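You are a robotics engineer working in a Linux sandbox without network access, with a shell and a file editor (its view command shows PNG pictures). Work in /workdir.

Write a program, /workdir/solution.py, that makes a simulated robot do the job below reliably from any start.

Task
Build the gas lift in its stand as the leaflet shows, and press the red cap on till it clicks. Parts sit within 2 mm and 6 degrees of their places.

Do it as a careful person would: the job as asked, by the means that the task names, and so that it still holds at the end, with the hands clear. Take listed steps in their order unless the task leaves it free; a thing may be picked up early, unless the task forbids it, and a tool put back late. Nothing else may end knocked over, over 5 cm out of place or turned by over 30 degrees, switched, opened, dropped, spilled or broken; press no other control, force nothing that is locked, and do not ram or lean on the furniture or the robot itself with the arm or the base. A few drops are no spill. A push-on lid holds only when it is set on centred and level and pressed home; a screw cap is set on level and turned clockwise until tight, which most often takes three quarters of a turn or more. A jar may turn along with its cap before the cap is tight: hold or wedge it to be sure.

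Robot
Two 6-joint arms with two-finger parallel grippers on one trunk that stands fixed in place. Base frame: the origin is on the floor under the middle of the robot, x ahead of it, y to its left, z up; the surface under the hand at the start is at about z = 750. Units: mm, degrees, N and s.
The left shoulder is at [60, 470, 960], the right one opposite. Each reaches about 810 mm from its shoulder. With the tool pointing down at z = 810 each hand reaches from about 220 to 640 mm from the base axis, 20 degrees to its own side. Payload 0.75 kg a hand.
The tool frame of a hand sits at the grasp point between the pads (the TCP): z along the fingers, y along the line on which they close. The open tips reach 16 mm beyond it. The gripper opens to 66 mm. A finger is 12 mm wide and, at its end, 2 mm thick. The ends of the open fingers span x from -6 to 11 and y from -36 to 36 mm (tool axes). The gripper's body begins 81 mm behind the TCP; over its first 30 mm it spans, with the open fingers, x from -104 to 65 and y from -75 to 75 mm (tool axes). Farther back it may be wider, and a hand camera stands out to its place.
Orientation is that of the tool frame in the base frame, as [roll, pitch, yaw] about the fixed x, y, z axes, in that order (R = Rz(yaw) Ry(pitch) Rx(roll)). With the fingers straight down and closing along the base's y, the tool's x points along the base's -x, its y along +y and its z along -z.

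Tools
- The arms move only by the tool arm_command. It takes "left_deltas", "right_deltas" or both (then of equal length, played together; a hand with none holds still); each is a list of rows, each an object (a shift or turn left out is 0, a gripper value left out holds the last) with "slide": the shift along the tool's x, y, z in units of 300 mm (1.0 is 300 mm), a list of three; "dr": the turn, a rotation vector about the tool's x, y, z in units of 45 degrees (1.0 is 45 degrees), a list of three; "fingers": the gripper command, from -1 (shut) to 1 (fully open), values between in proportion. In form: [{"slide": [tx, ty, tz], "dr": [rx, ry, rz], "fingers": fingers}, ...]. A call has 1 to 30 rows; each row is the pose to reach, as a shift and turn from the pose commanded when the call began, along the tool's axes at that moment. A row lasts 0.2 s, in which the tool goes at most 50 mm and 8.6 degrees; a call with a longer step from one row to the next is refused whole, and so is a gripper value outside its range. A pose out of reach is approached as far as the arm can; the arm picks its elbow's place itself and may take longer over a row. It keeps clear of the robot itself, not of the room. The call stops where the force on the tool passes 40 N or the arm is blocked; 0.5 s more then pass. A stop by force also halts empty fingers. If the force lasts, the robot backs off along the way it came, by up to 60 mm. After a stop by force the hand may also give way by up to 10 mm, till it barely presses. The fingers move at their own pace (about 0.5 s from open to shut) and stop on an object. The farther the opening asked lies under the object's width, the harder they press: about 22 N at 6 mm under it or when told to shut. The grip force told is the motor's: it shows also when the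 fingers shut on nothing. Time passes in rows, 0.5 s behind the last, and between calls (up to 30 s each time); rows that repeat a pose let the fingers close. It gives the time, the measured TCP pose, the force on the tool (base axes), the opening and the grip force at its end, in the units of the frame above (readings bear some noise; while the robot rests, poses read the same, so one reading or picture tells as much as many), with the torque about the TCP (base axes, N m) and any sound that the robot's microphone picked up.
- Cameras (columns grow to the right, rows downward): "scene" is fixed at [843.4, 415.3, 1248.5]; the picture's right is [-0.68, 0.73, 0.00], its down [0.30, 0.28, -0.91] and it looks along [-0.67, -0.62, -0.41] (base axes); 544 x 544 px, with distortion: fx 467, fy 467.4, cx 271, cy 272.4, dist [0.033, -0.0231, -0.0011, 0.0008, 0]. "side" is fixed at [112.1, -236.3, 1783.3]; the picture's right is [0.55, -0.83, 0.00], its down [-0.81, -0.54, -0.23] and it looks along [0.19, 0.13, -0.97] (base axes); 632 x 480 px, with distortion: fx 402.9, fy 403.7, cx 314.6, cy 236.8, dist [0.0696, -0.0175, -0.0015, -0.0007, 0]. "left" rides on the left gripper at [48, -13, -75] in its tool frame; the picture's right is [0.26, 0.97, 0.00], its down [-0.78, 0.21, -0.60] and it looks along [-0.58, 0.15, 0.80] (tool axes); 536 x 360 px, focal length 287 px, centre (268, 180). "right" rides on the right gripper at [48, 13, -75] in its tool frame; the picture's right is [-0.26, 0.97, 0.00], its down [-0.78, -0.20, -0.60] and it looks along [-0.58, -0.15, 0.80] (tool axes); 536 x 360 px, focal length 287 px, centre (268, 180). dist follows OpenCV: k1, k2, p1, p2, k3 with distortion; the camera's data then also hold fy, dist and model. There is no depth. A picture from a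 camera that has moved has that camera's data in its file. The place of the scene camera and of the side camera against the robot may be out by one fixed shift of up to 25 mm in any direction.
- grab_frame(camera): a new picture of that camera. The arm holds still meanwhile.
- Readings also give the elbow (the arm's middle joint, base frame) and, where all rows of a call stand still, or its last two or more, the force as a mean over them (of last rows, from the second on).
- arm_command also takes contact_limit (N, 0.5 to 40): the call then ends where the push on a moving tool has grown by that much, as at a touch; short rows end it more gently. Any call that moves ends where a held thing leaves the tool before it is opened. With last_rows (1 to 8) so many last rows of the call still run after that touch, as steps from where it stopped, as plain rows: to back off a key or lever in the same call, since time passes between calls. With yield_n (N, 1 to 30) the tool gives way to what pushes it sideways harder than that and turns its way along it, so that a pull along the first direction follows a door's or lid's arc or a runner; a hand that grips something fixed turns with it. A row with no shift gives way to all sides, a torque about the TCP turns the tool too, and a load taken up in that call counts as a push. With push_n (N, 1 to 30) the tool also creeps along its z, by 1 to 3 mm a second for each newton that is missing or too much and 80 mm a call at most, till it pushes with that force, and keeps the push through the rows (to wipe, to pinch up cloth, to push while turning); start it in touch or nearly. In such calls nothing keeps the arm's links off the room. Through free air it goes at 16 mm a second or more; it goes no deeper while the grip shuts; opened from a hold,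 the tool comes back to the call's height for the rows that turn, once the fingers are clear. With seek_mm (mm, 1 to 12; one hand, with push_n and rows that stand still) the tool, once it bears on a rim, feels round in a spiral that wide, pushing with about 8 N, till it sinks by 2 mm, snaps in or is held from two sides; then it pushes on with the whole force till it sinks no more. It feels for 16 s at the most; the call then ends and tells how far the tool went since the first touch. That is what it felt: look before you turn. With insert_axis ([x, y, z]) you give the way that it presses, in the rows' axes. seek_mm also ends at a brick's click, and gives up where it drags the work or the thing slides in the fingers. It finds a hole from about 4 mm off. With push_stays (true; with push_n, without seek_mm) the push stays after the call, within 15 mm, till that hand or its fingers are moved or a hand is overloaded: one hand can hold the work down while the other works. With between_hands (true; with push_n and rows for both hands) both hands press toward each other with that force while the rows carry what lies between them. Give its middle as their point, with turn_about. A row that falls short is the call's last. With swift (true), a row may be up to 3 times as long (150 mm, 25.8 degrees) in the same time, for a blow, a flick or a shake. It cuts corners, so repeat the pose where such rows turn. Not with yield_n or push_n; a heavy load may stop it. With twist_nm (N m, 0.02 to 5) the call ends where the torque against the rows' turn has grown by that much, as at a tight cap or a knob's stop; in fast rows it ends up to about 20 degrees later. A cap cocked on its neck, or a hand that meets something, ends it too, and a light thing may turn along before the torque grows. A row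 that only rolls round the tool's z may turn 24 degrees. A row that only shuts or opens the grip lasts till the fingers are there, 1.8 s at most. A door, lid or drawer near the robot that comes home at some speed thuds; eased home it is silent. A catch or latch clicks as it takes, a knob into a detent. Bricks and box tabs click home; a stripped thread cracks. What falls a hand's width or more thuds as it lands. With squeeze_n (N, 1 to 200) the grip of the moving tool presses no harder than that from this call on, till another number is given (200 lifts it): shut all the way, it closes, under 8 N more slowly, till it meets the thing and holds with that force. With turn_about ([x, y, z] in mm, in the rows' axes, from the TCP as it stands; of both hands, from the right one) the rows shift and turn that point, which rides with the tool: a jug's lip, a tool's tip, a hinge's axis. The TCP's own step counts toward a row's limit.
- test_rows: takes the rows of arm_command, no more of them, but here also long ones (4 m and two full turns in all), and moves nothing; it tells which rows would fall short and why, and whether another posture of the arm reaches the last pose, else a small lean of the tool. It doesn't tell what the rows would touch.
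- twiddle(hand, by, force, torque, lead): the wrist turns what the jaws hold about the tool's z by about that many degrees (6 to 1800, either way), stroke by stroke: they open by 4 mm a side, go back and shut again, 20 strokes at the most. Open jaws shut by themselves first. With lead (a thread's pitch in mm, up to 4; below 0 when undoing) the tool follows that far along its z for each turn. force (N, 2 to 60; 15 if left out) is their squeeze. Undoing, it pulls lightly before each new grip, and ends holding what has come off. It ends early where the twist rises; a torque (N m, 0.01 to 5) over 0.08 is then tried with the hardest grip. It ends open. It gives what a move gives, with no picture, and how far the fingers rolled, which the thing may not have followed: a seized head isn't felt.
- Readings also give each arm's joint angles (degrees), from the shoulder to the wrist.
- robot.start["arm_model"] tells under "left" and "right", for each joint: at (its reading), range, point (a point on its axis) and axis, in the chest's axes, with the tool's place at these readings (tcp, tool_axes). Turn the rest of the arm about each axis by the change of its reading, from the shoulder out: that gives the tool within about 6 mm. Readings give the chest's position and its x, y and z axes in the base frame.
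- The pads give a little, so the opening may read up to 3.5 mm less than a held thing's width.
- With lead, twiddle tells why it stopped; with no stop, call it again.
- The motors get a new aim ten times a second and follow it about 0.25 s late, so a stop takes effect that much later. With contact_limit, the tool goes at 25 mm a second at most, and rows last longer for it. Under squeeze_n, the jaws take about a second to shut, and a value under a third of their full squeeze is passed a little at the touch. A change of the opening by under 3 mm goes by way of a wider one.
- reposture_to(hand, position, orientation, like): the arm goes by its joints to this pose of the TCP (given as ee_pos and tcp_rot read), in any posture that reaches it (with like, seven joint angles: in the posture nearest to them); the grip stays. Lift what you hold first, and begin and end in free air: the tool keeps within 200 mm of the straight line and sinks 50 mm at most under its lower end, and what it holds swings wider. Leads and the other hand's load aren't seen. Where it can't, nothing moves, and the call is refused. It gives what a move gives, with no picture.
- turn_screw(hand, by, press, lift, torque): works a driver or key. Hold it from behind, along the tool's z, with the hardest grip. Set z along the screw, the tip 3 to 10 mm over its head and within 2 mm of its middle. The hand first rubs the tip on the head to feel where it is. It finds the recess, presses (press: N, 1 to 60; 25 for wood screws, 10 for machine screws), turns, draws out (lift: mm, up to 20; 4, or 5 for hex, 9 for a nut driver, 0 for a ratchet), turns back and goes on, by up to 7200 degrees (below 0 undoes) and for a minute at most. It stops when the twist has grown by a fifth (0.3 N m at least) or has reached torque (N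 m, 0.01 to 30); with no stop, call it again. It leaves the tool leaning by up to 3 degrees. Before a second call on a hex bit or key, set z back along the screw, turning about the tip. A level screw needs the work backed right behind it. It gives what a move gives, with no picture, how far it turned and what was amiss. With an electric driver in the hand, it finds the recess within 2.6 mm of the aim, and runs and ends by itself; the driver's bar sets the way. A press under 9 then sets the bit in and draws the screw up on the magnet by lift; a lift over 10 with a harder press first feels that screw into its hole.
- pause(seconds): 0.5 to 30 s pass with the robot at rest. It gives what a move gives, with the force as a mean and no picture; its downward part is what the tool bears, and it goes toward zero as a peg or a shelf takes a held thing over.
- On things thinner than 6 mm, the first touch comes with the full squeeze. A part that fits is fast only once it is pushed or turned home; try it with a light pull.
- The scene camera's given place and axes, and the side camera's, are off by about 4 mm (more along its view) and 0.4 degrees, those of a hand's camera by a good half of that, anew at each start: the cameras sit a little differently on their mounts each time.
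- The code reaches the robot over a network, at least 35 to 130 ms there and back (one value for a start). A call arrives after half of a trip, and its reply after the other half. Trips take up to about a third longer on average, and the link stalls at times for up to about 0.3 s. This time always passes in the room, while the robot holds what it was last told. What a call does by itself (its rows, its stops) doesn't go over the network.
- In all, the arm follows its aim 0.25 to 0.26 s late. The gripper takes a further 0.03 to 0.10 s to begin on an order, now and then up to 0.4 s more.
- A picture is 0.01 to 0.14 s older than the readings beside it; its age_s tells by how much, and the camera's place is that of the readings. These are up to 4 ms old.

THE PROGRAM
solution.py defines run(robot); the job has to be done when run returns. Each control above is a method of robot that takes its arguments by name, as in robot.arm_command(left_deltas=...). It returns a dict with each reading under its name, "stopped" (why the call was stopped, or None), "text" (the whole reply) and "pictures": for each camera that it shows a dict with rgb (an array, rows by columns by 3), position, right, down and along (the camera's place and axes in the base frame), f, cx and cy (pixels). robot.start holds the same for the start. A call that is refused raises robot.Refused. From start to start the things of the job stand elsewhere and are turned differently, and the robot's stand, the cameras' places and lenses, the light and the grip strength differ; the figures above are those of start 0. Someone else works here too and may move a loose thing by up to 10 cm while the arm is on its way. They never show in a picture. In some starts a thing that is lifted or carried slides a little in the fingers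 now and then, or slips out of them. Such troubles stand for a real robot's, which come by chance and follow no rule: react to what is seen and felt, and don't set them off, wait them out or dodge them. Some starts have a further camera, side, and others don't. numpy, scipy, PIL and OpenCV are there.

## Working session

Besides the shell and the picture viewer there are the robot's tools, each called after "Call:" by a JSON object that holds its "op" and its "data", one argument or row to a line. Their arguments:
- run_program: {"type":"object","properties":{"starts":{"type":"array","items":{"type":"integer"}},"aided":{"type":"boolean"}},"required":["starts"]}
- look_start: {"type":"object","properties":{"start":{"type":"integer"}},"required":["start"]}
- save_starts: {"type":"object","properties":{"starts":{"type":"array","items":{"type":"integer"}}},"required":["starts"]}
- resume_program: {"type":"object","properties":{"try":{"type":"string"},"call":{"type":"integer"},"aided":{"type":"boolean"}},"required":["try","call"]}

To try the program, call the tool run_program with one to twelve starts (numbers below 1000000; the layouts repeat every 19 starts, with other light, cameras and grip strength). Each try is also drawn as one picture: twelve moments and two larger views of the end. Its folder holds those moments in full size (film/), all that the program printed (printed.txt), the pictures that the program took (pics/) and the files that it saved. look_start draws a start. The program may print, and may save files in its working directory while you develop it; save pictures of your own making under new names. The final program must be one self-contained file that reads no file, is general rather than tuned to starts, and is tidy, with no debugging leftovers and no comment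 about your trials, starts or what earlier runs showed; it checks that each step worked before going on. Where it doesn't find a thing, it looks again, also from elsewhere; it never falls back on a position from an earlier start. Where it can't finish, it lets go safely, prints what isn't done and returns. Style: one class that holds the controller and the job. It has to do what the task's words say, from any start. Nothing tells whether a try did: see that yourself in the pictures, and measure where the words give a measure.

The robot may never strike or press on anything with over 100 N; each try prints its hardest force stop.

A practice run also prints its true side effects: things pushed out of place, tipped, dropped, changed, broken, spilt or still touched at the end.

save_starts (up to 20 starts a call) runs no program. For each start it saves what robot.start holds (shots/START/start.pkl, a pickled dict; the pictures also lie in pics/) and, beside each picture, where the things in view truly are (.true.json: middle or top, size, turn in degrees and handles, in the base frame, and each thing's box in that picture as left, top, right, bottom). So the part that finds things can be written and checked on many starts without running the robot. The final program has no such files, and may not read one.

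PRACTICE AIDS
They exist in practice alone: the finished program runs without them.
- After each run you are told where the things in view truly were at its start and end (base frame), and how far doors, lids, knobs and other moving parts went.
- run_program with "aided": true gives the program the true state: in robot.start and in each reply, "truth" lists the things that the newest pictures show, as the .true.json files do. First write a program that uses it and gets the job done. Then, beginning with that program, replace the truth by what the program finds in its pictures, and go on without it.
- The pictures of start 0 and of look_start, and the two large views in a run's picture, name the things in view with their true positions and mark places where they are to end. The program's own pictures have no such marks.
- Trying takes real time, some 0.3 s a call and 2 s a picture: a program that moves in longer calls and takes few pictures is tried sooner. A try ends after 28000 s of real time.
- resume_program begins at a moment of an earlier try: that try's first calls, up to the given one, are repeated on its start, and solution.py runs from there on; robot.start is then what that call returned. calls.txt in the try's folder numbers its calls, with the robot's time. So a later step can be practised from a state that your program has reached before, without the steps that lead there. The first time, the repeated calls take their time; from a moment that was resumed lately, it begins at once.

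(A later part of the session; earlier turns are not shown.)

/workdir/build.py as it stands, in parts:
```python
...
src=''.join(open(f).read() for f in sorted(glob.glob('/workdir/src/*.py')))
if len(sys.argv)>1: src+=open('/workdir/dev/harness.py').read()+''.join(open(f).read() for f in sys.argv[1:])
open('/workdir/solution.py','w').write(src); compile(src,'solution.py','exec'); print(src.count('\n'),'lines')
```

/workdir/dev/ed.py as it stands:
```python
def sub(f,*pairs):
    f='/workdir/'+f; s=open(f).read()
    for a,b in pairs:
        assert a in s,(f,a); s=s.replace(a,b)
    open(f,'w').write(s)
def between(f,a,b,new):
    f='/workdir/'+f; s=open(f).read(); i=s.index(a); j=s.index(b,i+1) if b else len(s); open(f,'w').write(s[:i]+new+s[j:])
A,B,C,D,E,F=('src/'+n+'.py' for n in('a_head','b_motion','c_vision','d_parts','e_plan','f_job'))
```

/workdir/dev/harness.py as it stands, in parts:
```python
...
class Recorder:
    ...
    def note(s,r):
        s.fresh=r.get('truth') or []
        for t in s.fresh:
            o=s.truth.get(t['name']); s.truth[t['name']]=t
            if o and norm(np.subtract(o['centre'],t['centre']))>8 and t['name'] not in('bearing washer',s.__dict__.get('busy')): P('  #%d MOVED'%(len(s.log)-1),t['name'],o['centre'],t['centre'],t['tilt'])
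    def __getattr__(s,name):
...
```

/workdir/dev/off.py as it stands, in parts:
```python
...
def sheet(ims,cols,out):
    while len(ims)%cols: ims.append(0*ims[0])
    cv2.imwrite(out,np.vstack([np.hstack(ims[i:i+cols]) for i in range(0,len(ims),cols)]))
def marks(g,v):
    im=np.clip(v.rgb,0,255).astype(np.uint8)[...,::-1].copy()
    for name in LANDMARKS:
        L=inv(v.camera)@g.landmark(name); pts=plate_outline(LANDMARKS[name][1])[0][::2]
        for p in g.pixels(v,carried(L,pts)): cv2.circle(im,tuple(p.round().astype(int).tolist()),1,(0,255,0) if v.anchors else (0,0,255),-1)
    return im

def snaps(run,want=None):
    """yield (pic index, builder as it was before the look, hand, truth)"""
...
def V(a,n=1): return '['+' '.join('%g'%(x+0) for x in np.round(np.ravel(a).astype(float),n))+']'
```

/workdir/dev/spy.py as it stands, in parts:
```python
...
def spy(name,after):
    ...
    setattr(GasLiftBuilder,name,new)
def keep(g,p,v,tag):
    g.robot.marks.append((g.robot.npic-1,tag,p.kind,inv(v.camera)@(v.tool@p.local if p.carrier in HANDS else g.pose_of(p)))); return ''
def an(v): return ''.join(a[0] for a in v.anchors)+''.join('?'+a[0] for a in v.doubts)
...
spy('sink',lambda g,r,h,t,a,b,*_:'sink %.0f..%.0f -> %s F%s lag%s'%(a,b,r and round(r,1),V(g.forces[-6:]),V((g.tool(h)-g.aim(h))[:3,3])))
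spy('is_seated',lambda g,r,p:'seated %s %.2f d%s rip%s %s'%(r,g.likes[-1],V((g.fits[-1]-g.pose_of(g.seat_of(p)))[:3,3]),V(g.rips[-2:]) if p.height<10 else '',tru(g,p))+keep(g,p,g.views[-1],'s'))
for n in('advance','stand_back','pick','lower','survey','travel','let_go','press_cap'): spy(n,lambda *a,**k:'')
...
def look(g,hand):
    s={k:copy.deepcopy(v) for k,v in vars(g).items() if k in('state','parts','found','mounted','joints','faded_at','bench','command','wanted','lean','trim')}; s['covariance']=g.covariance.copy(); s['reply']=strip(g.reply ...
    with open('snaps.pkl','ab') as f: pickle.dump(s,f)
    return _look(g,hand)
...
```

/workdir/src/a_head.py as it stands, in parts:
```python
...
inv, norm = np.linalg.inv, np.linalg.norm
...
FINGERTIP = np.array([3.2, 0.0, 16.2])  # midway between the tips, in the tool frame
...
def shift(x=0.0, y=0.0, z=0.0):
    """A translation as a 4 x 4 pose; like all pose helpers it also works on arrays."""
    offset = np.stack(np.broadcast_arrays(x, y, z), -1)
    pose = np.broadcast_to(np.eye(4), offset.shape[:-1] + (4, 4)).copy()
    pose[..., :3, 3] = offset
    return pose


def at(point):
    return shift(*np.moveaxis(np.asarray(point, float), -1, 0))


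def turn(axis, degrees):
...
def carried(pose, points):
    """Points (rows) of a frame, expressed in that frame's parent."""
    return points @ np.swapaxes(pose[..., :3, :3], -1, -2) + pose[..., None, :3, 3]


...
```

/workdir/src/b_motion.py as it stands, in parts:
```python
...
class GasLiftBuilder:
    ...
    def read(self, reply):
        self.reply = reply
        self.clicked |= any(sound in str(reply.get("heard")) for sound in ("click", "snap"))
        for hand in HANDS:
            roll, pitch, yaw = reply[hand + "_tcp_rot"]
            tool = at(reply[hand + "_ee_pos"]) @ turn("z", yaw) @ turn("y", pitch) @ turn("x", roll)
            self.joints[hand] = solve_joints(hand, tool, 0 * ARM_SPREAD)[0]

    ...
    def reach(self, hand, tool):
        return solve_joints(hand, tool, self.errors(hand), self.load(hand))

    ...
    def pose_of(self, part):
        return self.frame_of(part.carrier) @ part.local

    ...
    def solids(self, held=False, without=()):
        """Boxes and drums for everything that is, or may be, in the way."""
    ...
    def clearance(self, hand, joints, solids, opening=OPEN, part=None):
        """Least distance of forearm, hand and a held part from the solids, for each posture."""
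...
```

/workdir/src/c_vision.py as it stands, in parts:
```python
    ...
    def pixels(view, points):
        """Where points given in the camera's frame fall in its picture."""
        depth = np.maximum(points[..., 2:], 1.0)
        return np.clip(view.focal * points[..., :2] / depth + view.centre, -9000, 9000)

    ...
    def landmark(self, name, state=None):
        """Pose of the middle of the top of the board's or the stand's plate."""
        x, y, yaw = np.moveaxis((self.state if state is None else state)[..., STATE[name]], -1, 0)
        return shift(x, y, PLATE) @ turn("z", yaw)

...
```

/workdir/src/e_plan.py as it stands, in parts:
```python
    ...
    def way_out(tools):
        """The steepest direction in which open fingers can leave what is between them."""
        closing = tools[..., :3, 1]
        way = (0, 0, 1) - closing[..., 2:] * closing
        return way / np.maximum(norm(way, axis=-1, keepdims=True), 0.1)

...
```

```bash
cd /workdir; grep -hE "seated|TROUBLE|MOVED|HEARD|STOP|===|END|rest|search" runs/017_start3/out.txt | cut -c1-150; echo; grep -hE "seated|TROUBLE|MOVED|HEARD|STOP|END|rest" runs/017_start5/out.txt runs/017_start0/out.txt| cut -c1-150 | uniq; echo;  grep -hE "seated|TROUBLE|MOVED|HEARD|STOP|===|END|search|rip" runs/017_start6/out.txt | cut -c1-150
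```

```text
#48 p19 search tube [414 -342 774]/90 [0.51 0.13 0.59]
#48 p19 search cap [388 70 759]/0 [0.67 0.4 0.67]
#48 p19 search buffer [473 47 764]/34 [0.37 0.33 0.61]
#55 p22 search buffer [474 46 764]/32 [0.32 0.35 0.71]
#62 p25 search tube [413 -342 775]/90 [0.71 0.15 0.6]
#70 p28 search cap [387 69 759]/0 [0.74 0.38 0.74]
#70 p28 === gas cylinder left pitch -30  q[-49 50 54 6 46 1]
#104 p35 seated True 0.64 d[0.1 0.5 -0.4] rip m[0 0 93.5]/0 t[0 0 93]/0
#104 p35 === rubber buffer left pitch 10  q[-42 52 66 -15 48 64]
#149 p42 seated True 0.74 d[-0.6 0.5 -0.6] rip m[0 0 122]/0 t[-1 0 122]/0
#149 p42 === lower washer left pitch 20  q[-55 59 50 -4 52 -152]
#182 p49 seated True 0.64 d[1.1 0.7 1.1] rip[0.7 0.4] m[0 0 155]/0 t[0 0 155]/0
#182 p49 === ball cage left pitch 40  q[-57 62 52 -22 31 -138]
  #214 MOVED screw [636.0, 324.0, 821.0] [763.0, 316.0, 821.0] 0
  #216 MOVED screw [763.0, 316.0, 821.0] [636.0, 324.0, 821.0] 0
#216 p56 seated True 0.59 d[1 0.7 0.8] rip[7.3 6.1] m[0 0 158.5]/0 t[0 1 159]/0
#216 p56 === upper washer right pitch -0 relay q[40 35 95 -3 49 -3]
#228 p59 rest [414 -64 770]/0
#242 p61 === upper washer left pitch 20  q[-61 60 48 16 54 148]
  #272 MOVED screw [636.0, 324.0, 821.0] [763.0, 316.0, 821.0] 0
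  #274 MOVED screw [763.0, 316.0, 821.0] [636.0, 324.0, 821.0] 0
#274 p68 seated True 0.64 d[0.8 0.5 1] rip[0.9 0.4] m[0 0 162]/0 t[-1 0 163]/0
#274 p68 === outer tube right pitch -40 relay q[-11 35 118 59 58 31]
#285 p71 rest [357 113 750]/0
#296 p73 === outer tube left pitch -10  q[-52 24 97 6 49 -1]
  #307 STOPPED stopped in row 8 (left hand): the held thing left the tool; the commanded pose is now the measured one
#307 p75 pick TROUBLE the outer tube slipped out of the fingers [0.71 0.7]
#336 p87 search tube [352 115 813]/0 [0.7 0.67 0.29]
#336 p87 === outer tube left pitch -10  q[-53 23 98 7 48 -5]
#400 p94 seated True 0.60 d[-0.6 0.4 -0.9] rip m[0 0 105]/0 t[-1 0 105]/0
#400 p94 === red cap left pitch -0  q[-52 48 72 5 60 -1]
  #414 MOVED screw [636.0, 324.0, 821.0] [740.0, 469.0, 769.0] 69
  #427 MOVED screw [742.0, 475.0, 766.0] [636.0, 324.0, 821.0] 0
  #427 MOVED screw [636.0, 324.0, 821.0] [763.0, 316.0, 821.0] 0
  #430 MOVED screw [763.0, 316.0, 821.0] [636.0, 324.0, 821.0] 0
#430 p101 seated True 0.79 d[0.5 0.3 2.5] rip m[0 0 177.5]/0 t[-1 0 179]/0
  #444 HEARD snap [2.9, -2.6, 13.3] [0.2, 0.3, -0.5]
#449 p105 seated True 0.77 d[0 0.3 0.2] rip m[0 0 177.5]/0 t[-1 0 178]/0
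END [] cpu 136

#95 p32 seated True 0.67 d[-1 0.5 -0.2] rip m[0 0 93.5]/0 t[-1 1 93]/0
#107 p35 rest [292 0 750]/0
#165 p44 seated True 0.71 d[-0.9 0.9 -0.9] rip m[0 0 122]/0 t[-1 1 122]/0
#197 p51 seated True 0.68 d[1 0.7 1.1] rip[0.6 0.5] m[0 0 155]/0 t[-1 1 155]/0
#233 p58 seated True 0.59 d[0.5 1 1.1] rip[6.6 4.9] m[0 0 158.5]/0 t[-1 1 159]/0
#244 p61 rest [365 -53 770]/0
#291 p70 seated True 0.68 d[1 0.3 1.3] rip[0.5 0.3] m[0 0 162]/0 t[-1 1 163]/0
#302 p73 rest [292 79 750]/0
#384 p82 seated True 0.68 d[0.2 -0.6 -0.7] rip m[0 0 105]/0 t[0 -1 105]/0
#397 p85 rest [290 -12 750]/0
  #437 MOVED screw [586.0, 324.0, 821.0] [713.0, 317.0, 821.0] 0
  #439 MOVED screw [713.0, 317.0, 821.0] [586.0, 324.0, 821.0] 0
#439 p94 seated True 0.79 d[0.3 0.8 2.9] rip m[0 0 177.5]/0 t[0 0 179]/0
  #452 HEARD snap [0.6, 0.8, 10.9] [1.2, 0.2, 0.3]
#457 p98 seated True 0.77 d[-0.1 0.2 0.2] rip m[0 0 177.5]/0 t[0 0 178]/0
END [] cpu 121
  #8 MOVED screw [486.0, 274.0, 821.0] [590.0, 419.0, 769.0] 69
  #8 MOVED screw [592.0, 425.0, 766.0] [604.0, 448.0, 767.0] 79
  #8 MOVED screw [604.0, 448.0, 767.0] [619.0, 428.0, 770.0] 107
  #8 MOVED screw [619.0, 428.0, 770.0] [602.0, 459.0, 766.0] 83
  #10 MOVED screw [602.0, 459.0, 766.0] [486.0, 274.0, 821.0] 0
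  #10 MOVED screw [486.0, 274.0, 821.0] [590.0, 419.0, 769.0] 69
  #10 MOVED screw [592.0, 425.0, 766.0] [606.0, 424.0, 766.0] 83
  #12 MOVED screw [606.0, 424.0, 766.0] [486.0, 274.0, 821.0] 0
  #21 MOVED screw [486.0, 274.0, 821.0] [590.0, 419.0, 769.0] 69
  #23 MOVED screw [592.0, 425.0, 766.0] [486.0, 274.0, 821.0] 0
  #25 MOVED screw [486.0, 274.0, 821.0] [590.0, 419.0, 769.0] 69
  #27 MOVED screw [592.0, 425.0, 766.0] [486.0, 274.0, 821.0] 0
  #27 MOVED screw [486.0, 274.0, 821.0] [590.0, 419.0, 769.0] 69
  #29 MOVED screw [592.0, 425.0, 766.0] [486.0, 274.0, 821.0] 0
  #29 MOVED screw [486.0, 274.0, 821.0] [590.0, 419.0, 769.0] 69
  #31 MOVED screw [592.0, 425.0, 766.0] [486.0, 274.0, 821.0] 0
  #31 MOVED screw [486.0, 274.0, 821.0] [590.0, 419.0, 769.0] 69
  #33 MOVED screw [592.0, 425.0, 766.0] [486.0, 274.0, 821.0] 0
  #33 MOVED screw [486.0, 274.0, 821.0] [590.0, 419.0, 769.0] 69
  #35 MOVED screw [592.0, 425.0, 766.0] [486.0, 274.0, 821.0] 0
  #35 MOVED screw [486.0, 274.0, 821.0] [590.0, 419.0, 769.0] 69
  #37 MOVED screw [592.0, 425.0, 766.0] [486.0, 274.0, 821.0] 0
  #39 MOVED screw [486.0, 274.0, 821.0] [590.0, 464.0, 766.0] 83
  #39 MOVED screw [590.0, 464.0, 766.0] [590.0, 419.0, 769.0] 69
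  #42 MOVED screw [590.0, 419.0, 769.0] [486.0, 274.0, 821.0] 0
  #44 MOVED screw [486.0, 274.0, 821.0] [590.0, 419.0, 769.0] 69
  #46 MOVED screw [592.0, 425.0, 766.0] [486.0, 274.0, 821.0] 0
  #51 MOVED screw [486.0, 274.0, 821.0] [590.0, 419.0, 769.0] 69
  #53 MOVED screw [592.0, 425.0, 766.0] [486.0, 274.0, 821.0] 0
  #53 MOVED screw [486.0, 274.0, 821.0] [590.0, 419.0, 769.0] 69
  #55 MOVED screw [592.0, 425.0, 766.0] [486.0, 274.0, 821.0] 0
  #77 MOVED screw [486.0, 274.0, 821.0] [590.0, 419.0, 769.0] 69
  #79 MOVED screw [592.0, 425.0, 766.0] [486.0, 274.0, 821.0] 0
  #79 MOVED screw [486.0, 274.0, 821.0] [590.0, 419.0, 769.0] 69
  #94 MOVED screw [592.0, 425.0, 766.0] [486.0, 274.0, 821.0] 0
  #96 MOVED screw [486.0, 274.0, 821.0] [590.0, 419.0, 769.0] 69
  #96 MOVED screw [592.0, 425.0, 766.0] [604.0, 448.0, 767.0] 79
  #96 MOVED screw [604.0, 448.0, 767.0] [619.0, 428.0, 770.0] 107
#96 p32 seated True 0.65 d[-0.1 1.4 -0.7] rip m[0 0 93.5]/0 t[-1 1 93]/0
  #99 MOVED screw [619.0, 428.0, 770.0] [486.0, 274.0, 821.0] 0
#108 p35 rest [286 -41 762]/0
  #110 MOVED screw [486.0, 274.0, 821.0] [590.0, 419.0, 769.0] 69
  #112 MOVED screw [592.0, 425.0, 766.0] [486.0, 274.0, 821.0] 0
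  #112 MOVED screw [486.0, 274.0, 821.0] [590.0, 419.0, 769.0] 69
  #122 MOVED screw [592.0, 425.0, 766.0] [486.0, 274.0, 821.0] 0
  #136 MOVED screw [486.0, 274.0, 821.0] [590.0, 419.0, 769.0] 69
  #138 MOVED screw [592.0, 425.0, 766.0] [486.0, 274.0, 821.0] 0
  #138 MOVED screw [486.0, 274.0, 821.0] [590.0, 419.0, 769.0] 69
  #151 MOVED screw [592.0, 425.0, 766.0] [486.0, 274.0, 821.0] 0
  #151 MOVED screw [486.0, 274.0, 821.0] [590.0, 419.0, 769.0] 69
  #160 MOVED screw [592.0, 425.0, 766.0] [486.0, 274.0, 821.0] 0
  #160 MOVED screw [486.0, 274.0, 821.0] [590.0, 419.0, 769.0] 69
  #167 MOVED screw [592.0, 425.0, 766.0] [486.0, 274.0, 821.0] 0
  #167 MOVED screw [486.0, 274.0, 821.0] [590.0, 419.0, 769.0] 69
  #186 MOVED screw [592.0, 425.0, 766.0] [486.0, 274.0, 821.0] 0
  #186 MOVED screw [486.0, 274.0, 821.0] [590.0, 419.0, 769.0] 69
  #188 MOVED screw [592.0, 425.0, 766.0] [486.0, 274.0, 821.0] 0
  #188 MOVED screw [486.0, 274.0, 821.0] [590.0, 419.0, 769.0] 69
  #188 MOVED screw [592.0, 425.0, 766.0] [619.0, 428.0, 770.0] 107
  #188 MOVED screw [619.0, 428.0, 770.0] [604.0, 448.0, 767.0] 79
#188 p47 seated True 0.73 d[-0.2 2.5 -0.6] rip m[0 0 122]/0 t[0 1 122]/0
  #191 MOVED screw [604.0, 448.0, 767.0] [486.0, 274.0, 821.0] 0
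  #202 MOVED screw [486.0, 274.0, 821.0] [590.0, 419.0, 769.0] 69
  #204 MOVED screw [592.0, 425.0, 766.0] [486.0, 274.0, 821.0] 0
  #204 MOVED screw [486.0, 274.0, 821.0] [590.0, 419.0, 769.0] 69
  #219 MOVED screw [592.0, 425.0, 766.0] [486.0, 274.0, 821.0] 0
  #219 MOVED screw [486.0, 274.0, 821.0] [590.0, 419.0, 769.0] 69
  #222 MOVED screw [592.0, 425.0, 766.0] [486.0, 274.0, 821.0] 0
  #222 MOVED screw [486.0, 274.0, 821.0] [590.0, 419.0, 769.0] 69
  #222 MOVED screw [592.0, 425.0, 766.0] [604.0, 448.0, 767.0] 79
  #222 MOVED screw [604.0, 448.0, 767.0] [619.0, 428.0, 770.0] 107
#222 p54 seated True 0.66 d[-0.2 0.5 0.7] rip[0.5 0.4] m[0 0 155]/0 t[0 1 155]/0
  #235 MOVED screw [619.0, 428.0, 770.0] [486.0, 274.0, 821.0] 0
  #235 MOVED screw [486.0, 274.0, 821.0] [590.0, 419.0, 769.0] 69
  #237 MOVED screw [592.0, 425.0, 766.0] [486.0, 274.0, 821.0] 0
  #237 MOVED screw [486.0, 274.0, 821.0] [590.0, 419.0, 769.0] 69
  #251 MOVED screw [592.0, 425.0, 766.0] [486.0, 274.0, 821.0] 0
  #251 MOVED screw [486.0, 274.0, 821.0] [613.0, 267.0, 821.0] 0
  #251 MOVED screw [613.0, 267.0, 821.0] [590.0, 419.0, 769.0] 69
  #253 MOVED screw [590.0, 419.0, 769.0] [486.0, 274.0, 821.0] 0
  #253 MOVED screw [486.0, 274.0, 821.0] [590.0, 419.0, 769.0] 69
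  #253 MOVED screw [592.0, 425.0, 766.0] [604.0, 448.0, 767.0] 79
#253 p61 seated True 0.63 d[0.5 0.2 0.3] rip[7.6 3.3] m[0 0 158.5]/0 t[0 1 159]/0
  #256 MOVED screw [604.0, 448.0, 767.0] [486.0, 274.0, 821.0] 0
  #256 MOVED screw [486.0, 274.0, 821.0] [590.0, 419.0, 769.0] 69
  #258 MOVED screw [592.0, 425.0, 766.0] [486.0, 274.0, 821.0] 0
  #258 MOVED screw [486.0, 274.0, 821.0] [590.0, 419.0, 769.0] 69
  #265 MOVED screw [592.0, 425.0, 766.0] [486.0, 274.0, 821.0] 0
  #265 MOVED screw [486.0, 274.0, 821.0] [590.0, 419.0, 769.0] 69
#265 p64 rest [246 -102 770]/0
  #267 MOVED screw [592.0, 425.0, 766.0] [486.0, 274.0, 821.0] 0
  #267 MOVED screw [486.0, 274.0, 821.0] [590.0, 419.0, 769.0] 69
  #269 MOVED screw [592.0, 425.0, 766.0] [486.0, 274.0, 821.0] 0
  #269 MOVED screw [486.0, 274.0, 821.0] [590.0, 419.0, 769.0] 69
  #282 MOVED screw [592.0, 425.0, 766.0] [486.0, 274.0, 821.0] 0
  #293 MOVED screw [486.0, 274.0, 821.0] [590.0, 419.0, 769.0] 69
  #295 MOVED screw [592.0, 425.0, 766.0] [486.0, 274.0, 821.0] 0
  #295 MOVED screw [486.0, 274.0, 821.0] [590.0, 419.0, 769.0] 69
  #308 MOVED screw [592.0, 425.0, 766.0] [486.0, 274.0, 821.0] 0
  #308 MOVED screw [486.0, 274.0, 821.0] [613.0, 267.0, 821.0] 0
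  #308 MOVED screw [613.0, 267.0, 821.0] [590.0, 419.0, 769.0] 69
  #310 MOVED screw [592.0, 425.0, 766.0] [486.0, 274.0, 821.0] 0
  #310 MOVED screw [486.0, 274.0, 821.0] [590.0, 419.0, 769.0] 69
  #310 MOVED screw [592.0, 425.0, 766.0] [619.0, 428.0, 770.0] 107
  #310 MOVED screw [619.0, 428.0, 770.0] [604.0, 448.0, 767.0] 79
#310 p73 seated True 0.64 d[0.7 0.3 1.8] rip[0.6 0.5] m[0 0 162]/0 t[0 1 163]/0
#310 p73 plan TROUBLE neither hand can deal with the outer tube [0.71 0.64]
#312 p73 plan TROUBLE neither hand can deal with the outer tube [0.71 0.64]
#314 p73 plan TROUBLE neither hand can deal with the outer tube [0.71 0.64]
#316 p73 plan TROUBLE neither hand can deal with the outer tube [0.71 0.64]
#318 p73 plan TROUBLE neither hand can deal with the outer tube [0.71 0.64]
#320 p73 plan TROUBLE neither hand can deal with the outer tube [0.71 0.64]
#322 p73 plan TROUBLE neither hand can deal with the outer tube [0.71 0.64]
    g.stand_back=sb; g.pick=pk; g.build(); P('END',[p.name for p in g.undone()],'cpu %.0f'%time.process_time())

  #8 MOVED screw [536.0, 274.0, 821.0] [640.0, 419.0, 769.0] 69
  #8 MOVED screw [642.0, 425.0, 766.0] [626.0, 470.0, 770.0] 107
  #10 MOVED screw [626.0, 470.0, 770.0] [536.0, 274.0, 821.0] 0
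  #44 MOVED screw [536.0, 274.0, 821.0] [640.0, 464.0, 766.0] 83
  #44 MOVED screw [640.0, 464.0, 766.0] [652.0, 459.0, 766.0] 83
  #46 MOVED screw [652.0, 459.0, 766.0] [536.0, 274.0, 821.0] 0
  #48 MOVED screw [536.0, 274.0, 821.0] [640.0, 464.0, 766.0] 83
  #48 MOVED screw [640.0, 464.0, 766.0] [652.0, 459.0, 766.0] 83
#48 p19 search tube [419 -314 813]/0 [0.37 0.65 0.24]
#48 p19 search cap [254 -223 759]/0 [0.67 0.33 0.67]
#48 p19 search buffer [431 112 757]/0 [0.64 0.33 0.64]
  #51 MOVED screw [652.0, 459.0, 766.0] [536.0, 274.0, 821.0] 0
#55 p22 search cap [254 -224 759]/0 [0.76 0.38 0.76]
#55 p22 === gas cylinder left pitch -10  q[-57 45 59 1 65 -1]
  #88 MOVED screw [536.0, 274.0, 821.0] [640.0, 464.0, 766.0] 83
  #88 MOVED screw [640.0, 464.0, 766.0] [652.0, 459.0, 766.0] 83
#88 p29 seated True 0.56 d[-0.4 0.6 -1.1] rip m[0 0 93.5]/0 t[-1 1 93]/0
#88 p29 === rubber buffer left pitch 20  q[-52 42 88 27 44 96]
  #91 MOVED screw [652.0, 459.0, 766.0] [536.0, 274.0, 821.0] 0
  #91 MOVED screw [536.0, 274.0, 821.0] [640.0, 464.0, 766.0] 83
  #91 MOVED screw [640.0, 464.0, 766.0] [652.0, 459.0, 766.0] 83
  #93 MOVED screw [652.0, 459.0, 766.0] [536.0, 274.0, 821.0] 0
  #93 MOVED screw [536.0, 274.0, 821.0] [640.0, 464.0, 766.0] 83
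  #93 MOVED screw [640.0, 464.0, 766.0] [652.0, 459.0, 766.0] 83
  #100 MOVED screw [652.0, 459.0, 766.0] [536.0, 274.0, 821.0] 0
  #100 MOVED screw [536.0, 274.0, 821.0] [640.0, 464.0, 766.0] 83
  #100 MOVED screw [640.0, 464.0, 766.0] [652.0, 459.0, 766.0] 83
  #102 MOVED screw [652.0, 459.0, 766.0] [536.0, 274.0, 821.0] 0
  #133 MOVED screw [536.0, 274.0, 821.0] [640.0, 464.0, 766.0] 83
#133 p36 seated True 0.72 d[-0.3 0.7 -1.3] rip m[0 0 122]/0 t[-1 0 122]/0
#133 p36 === lower washer left pitch 10  q[-70 55 56 8 61 134]
  #136 MOVED screw [640.0, 464.0, 766.0] [536.0, 274.0, 821.0] 0
#136 p37 confirm 0.71 m[-19.2 -210.6 9]/0 t[-20 -212 9]/0 b rip 0.8
#138 p38 confirm 0.72 m[-19.2 -210.6 9]/0 t[-20 -212 9]/0 b rip 0.7
  #162 MOVED screw [536.0, 274.0, 821.0] [663.0, 267.0, 821.0] 0
  #164 MOVED screw [663.0, 267.0, 821.0] [536.0, 274.0, 821.0] 0
#164 p43 seated True 0.68 d[0.2 0.2 0.3] rip[0.9 0.3] m[0 0 155]/0 t[-1 0 155]/0
#164 p43 === ball cage left pitch 30  q[-64 57 58 -22 40 -137]
#167 p44 confirm 0.58 m[-15.5 -277 10.6]/0 t[-17 -277 10]/0 b rip 7.3
#169 p45 confirm 0.60 m[-15.6 -277 10.7]/0 t[-17 -277 10]/0 b rip 7.4
#196 p50 seated False 0.62 d[0 0.2 0.2] rip[2 0.7] m[0 0 158.5]/0 t[-1 1 159]/0
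#196 p50 advance TROUBLE the ball cage isn't on its seat [0.6 0.62]
  #203 MOVED screw [536.0, 274.0, 821.0] [640.0, 464.0, 766.0] 83
  #203 MOVED screw [640.0, 464.0, 766.0] [652.0, 459.0, 766.0] 83
  #205 MOVED screw [652.0, 459.0, 766.0] [536.0, 274.0, 821.0] 0
  #205 MOVED screw [536.0, 274.0, 821.0] [640.0, 464.0, 766.0] 83
  #205 MOVED screw [640.0, 464.0, 766.0] [652.0, 459.0, 766.0] 83
  #207 MOVED screw [652.0, 459.0, 766.0] [536.0, 274.0, 821.0] 0
  #207 MOVED screw [536.0, 274.0, 821.0] [640.0, 464.0, 766.0] 83
  #207 MOVED screw [640.0, 464.0, 766.0] [652.0, 459.0, 766.0] 83
  #209 MOVED screw [652.0, 459.0, 766.0] [536.0, 274.0, 821.0] 0
#224 p62 search cage [303 -203 771]/1 [-0.03 0.5 0.59]
#224 p62 === ball cage right pitch 30  q[33 33 105 30 63 38]
#226 p63 confirm TROUBLE what was taken for the ball cage is the upper washer [0.59 0.7]
#228 p63 === ball cage right pitch 30  q[54 38 95 -11 74 -21]
#230 p64 confirm 0.66 m[-11.1 -340.3 10.3]/0 t[-1 1 159]/0 b rip 0.1
#232 p65 confirm 0.68 m[-11 -340.3 10.2]/0 t[-1 1 159]/0 b rip 0.7
  #270 MOVED screw [536.0, 274.0, 821.0] [640.0, 464.0, 766.0] 83
#270 p71 seated False 0.69 d[-0.1 1.1 4] rip[0.5 0.3] m[0 0 158.5]/0 t[-1 1 159]/0
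#270 p71 advance TROUBLE the ball cage isn't on its seat [0.68 0.69]
  #275 MOVED screw [640.0, 464.0, 766.0] [536.0, 274.0, 821.0] 0
  #275 MOVED screw [536.0, 274.0, 821.0] [640.0, 464.0, 766.0] 83
  #277 MOVED screw [640.0, 464.0, 766.0] [536.0, 274.0, 821.0] 0
  #277 MOVED screw [536.0, 274.0, 821.0] [663.0, 267.0, 821.0] 0
  #277 MOVED screw [663.0, 267.0, 821.0] [640.0, 419.0, 769.0] 69
  #277 MOVED screw [642.0, 425.0, 766.0] [656.0, 424.0, 766.0] 83
  #277 MOVED screw [657.0, 428.0, 771.0] [626.0, 470.0, 770.0] 107
  #279 MOVED screw [626.0, 470.0, 770.0] [536.0, 274.0, 821.0] 0
#298 p83 search cage None [-0.05 0.26 0]
  #301 MOVED screw [536.0, 274.0, 821.0] [663.0, 267.0, 821.0] 0
  #303 MOVED screw [663.0, 267.0, 821.0] [536.0, 274.0, 821.0] 0
#303 p85 seated False 0.69 d[-0.1 0.5 3.6] rip[0.6 0.3] m[0 0 158.5]/0 t[-1 1 159]/0
#303 p85 advance TROUBLE the ball cage isn't on its seat [0 0.69]
  #308 MOVED screw [536.0, 274.0, 821.0] [640.0, 464.0, 766.0] 83
  #308 MOVED screw [640.0, 464.0, 766.0] [652.0, 459.0, 766.0] 83
  #310 MOVED screw [652.0, 459.0, 766.0] [536.0, 274.0, 821.0] 0
  #310 MOVED screw [536.0, 274.0, 821.0] [663.0, 267.0, 821.0] 0
  #310 MOVED screw [663.0, 267.0, 821.0] [640.0, 464.0, 766.0] 83
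  #310 MOVED screw [640.0, 464.0, 766.0] [652.0, 459.0, 766.0] 83
  #312 MOVED screw [652.0, 459.0, 766.0] [536.0, 274.0, 821.0] 0
  #314 MOVED screw [536.0, 274.0, 821.0] [663.0, 267.0, 821.0] 0
  #316 MOVED screw [663.0, 267.0, 821.0] [536.0, 274.0, 821.0] 0
#331 p97 search cage [609 -427 760]/45 [-0.05 0 0.61]
#331 p97 search cage None [-0.05 0 0.61]
#331 p97 plan TROUBLE neither hand can deal with the ball cage [0 0.61]
#333 p97 plan TROUBLE neither hand can deal with the ball cage [0 0.61]
#335 p97 plan TROUBLE neither hand can deal with the ball cage [0 0.61]
    g.stand_back=sb; g.pick=pk; g.build(); P('END',[p.name for p in g.undone()],'cpu %.0f'%time.process_time())
```

```bash
cd /workdir && python - <<'EOF'
exec(open('dev/ed.py').read())
sub('dev/harness.py',("t['name'] not in('bearing washer',s.__dict__.get('busy'))","t['name']!=s.__dict__.get('busy') and t['name'] in('outer tube','retaining cap','rubber buffer','gas cylinder','ball cage','gas lift stand','gas lift parts board')"))
sub('dev/spy.py',("+keep(g,p,g.views[-1],'s'))","+keep(g,p,g.views[-2],'s',2)+keep(g,p,g.views[-1],'s'))"),("def keep(g,p,v,tag):\n    g.robot.marks.append((g.robot.npic-1","def keep(g,p,v,tag,back=1):\n    g.robot.marks.append((g.robot.npic-back"))
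EOF
cat > dev/t4.py <<'EOF'
exec(open('/workdir/dev/off.py').read())
ims=[]
for run,ks in (('017_start6',[42,43,44,45,49,50,70,71]),('017_start0',[53,54,55,56,60,61,72,73])):
  for k,g,h,t in snaps('runs/'+run,ks):
    v=g.look(h); p=g.parts[3]; c=g.pose_of(p)[:3,3] if k in(44,45,55,56) else g.landmark('stand')[:3,3]+(0,0,158)
    px=g.pixels(v,carried(inv(v.camera),c[None]))[0].astype(int); im=g.robot.grab_frame(h)['pictures'][h]['rgb']
    ims.append(cv2.resize(cv2.getRectSubPix(im,(90,90),tuple(px.astype(float)))[...,::-1],(200,200),interpolation=cv2.INTER_CUBIC))
sheet(ims,8,'my/a.png')
EOF
python dev/t4.py
```

```text
(no output)
```

View /workdir/my/a.png

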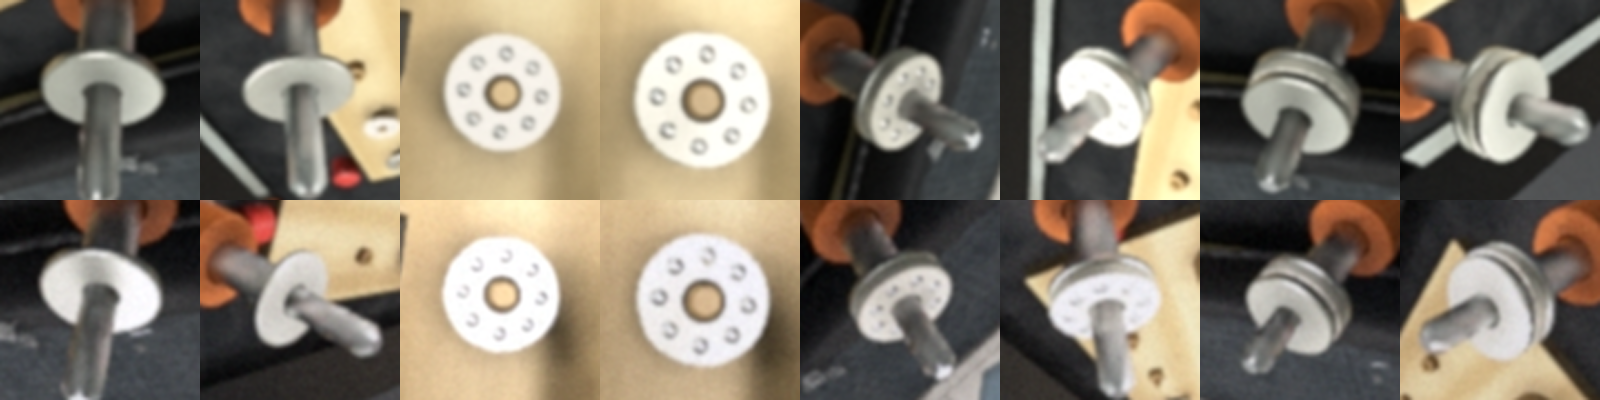

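```bash
cd /workdir && cat > dev/t5.py <<'EOF'
exec(open('/workdir/dev/off.py').read())
for k,g,h,t in snaps('runs/017_start0',[73]):
    p=g.parts[5]; g.parts[4].fitted=True; pose=g.pose_of(p); print((pose@shift(z=63))[:3,3],pose[:3,2], g.landmark('board')[:3,3])
    for room,depth in ((13,10),(9,7),(8,5)):
      for pitch in (-40,-50,-60,-70,-90,40,50,60,70,90):
        spin=np.arange(0,360,2.5); height=np.interp(abs(pitch),(50,80),(106,63))
        tools=pose@turn('z',spin)@shift(z=height)@turn('y',180+pitch)@at((0,0,depth)-FINGERTIP)
        q,ok=g.reach('right',at(np.array([0,.3,1])[:,None,None]*55*g.way_out(tools))@tools); ok=ok.all(0)&(tools[:,2,2]<-.48)&(abs(tools[:,2,1])<.72)
        S=g.solids(); b=g.clearance('right',q[0],[s for s in S if s.name=='table'],50+room); a=g.clearance('right',q,[s for s in S if s.name=='platform'],50+room).min(0)
        ok&=b>1
        if ok.any(): i=np.flatnonzero(ok)[a[ok].argmax()]; print(room,depth,pitch,'lean %.0f below %.1f around %.1f'%(np.degrees(np.arcsin(tools[i,2,1])),b[i],a[i]),V(q[0,i],0))
EOF
python dev/t5.py; grep -n "search tube" runs/017_start0/out.txt; FULL=1 python dev/show.py runs/017_start0 20 21 22
```

```text
[ 202.31 -373.03  776.24] [-0.06 -1.    0.  ] [ 286.68 -139.11  762.  ]
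13 10 -40 lean -27 below 1.8 around -24.5 [-29 30 147 41 57 37]
13 10 -50 lean -27 below 1.3 around -17.4 [-22 24 148 37 53 46]
13 10 -60 lean -27 below 1.1 around -11.9 [-10 19 149 35 49 58]
13 10 -70 lean -27 below 1.1 around -8.0 [2 16 148 31 46 73]
13 10 -90 lean -27 below 2.0 around -4.4 [21 15 142 14 48 103]
13 10 40 lean 27 below 1.9 around -21.9 [-28 29 147 42 57 -142]
13 10 50 lean 27 below 1.4 around -14.0 [-21 23 148 38 53 -133]
13 10 60 lean 27 below 1.2 around -9.5 [-9 18 148 36 49 -121]
13 10 70 lean 27 below 1.2 around -6.2 [3 15 147 31 46 -106]
13 10 90 lean 27 below 2.0 around -4.4 [23 15 141 15 48 -76]
9 7 -40 lean -35 below 1.5 around -16.0 [-28 32 144 37 61 46]
9 7 -50 lean -35 below 1.3 around -9.9 [-21 27 144 34 58 55]
9 7 -60 lean -35 below 1.4 around -2.6 [-10 23 144 31 55 65]
9 7 -70 lean -35 below 1.6 around -1.2 [1 20 143 28 53 77]
9 7 -90 lean -37 below 1.6 around 0.8 [18 21 136 15 58 100]
9 7 40 lean 35 below 1.6 around -13.1 [-27 31 144 38 61 -133]
9 7 50 lean 35 below 1.4 around -6.5 [-20 26 144 34 58 -125]
9 7 60 lean 35 below 1.4 around -2.1 [-9 22 144 32 55 -114]
9 7 70 lean 35 below 1.6 around -1.1 [2 20 142 28 54 -102]
9 7 90 lean 37 below 1.6 around 0.8 [20 22 135 15 58 -79]
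8 5 -40 lean -37 below 1.9 around -12.8 [-28 33 142 36 62 49]
8 5 -50 lean -40 below 1.1 around -3.4 [-20 29 141 31 61 59]
8 5 -60 lean -40 below 1.3 around 0.4 [-10 25 141 29 59 69]
8 5 -70 lean -40 below 1.6 around 1.5 [1 23 140 26 58 79]
8 5 -90 lean -42 below 1.7 around 3.9 [17 25 132 15 63 99]
8 5 40 lean 40 below 1.1 around -7.4 [-26 33 141 36 64 -128]
8 5 50 lean 40 below 1.1 around -0.5 [-19 28 141 32 62 -120]
8 5 60 lean 40 below 1.3 around 0.5 [-9 25 141 30 59 -111]
8 5 70 lean 40 below 1.6 around 1.6 [2 23 139 27 58 -100]
8 5 90 lean 42 below 1.7 around 3.9 [19 25 132 16 63 -80]
28:#48 p19 search tube [203 -373 775]/90 [0.51 0.15 0.47]
35:#55 p22 search tube [202 -373 776]/90 [0.69 0.08 0.53]
```

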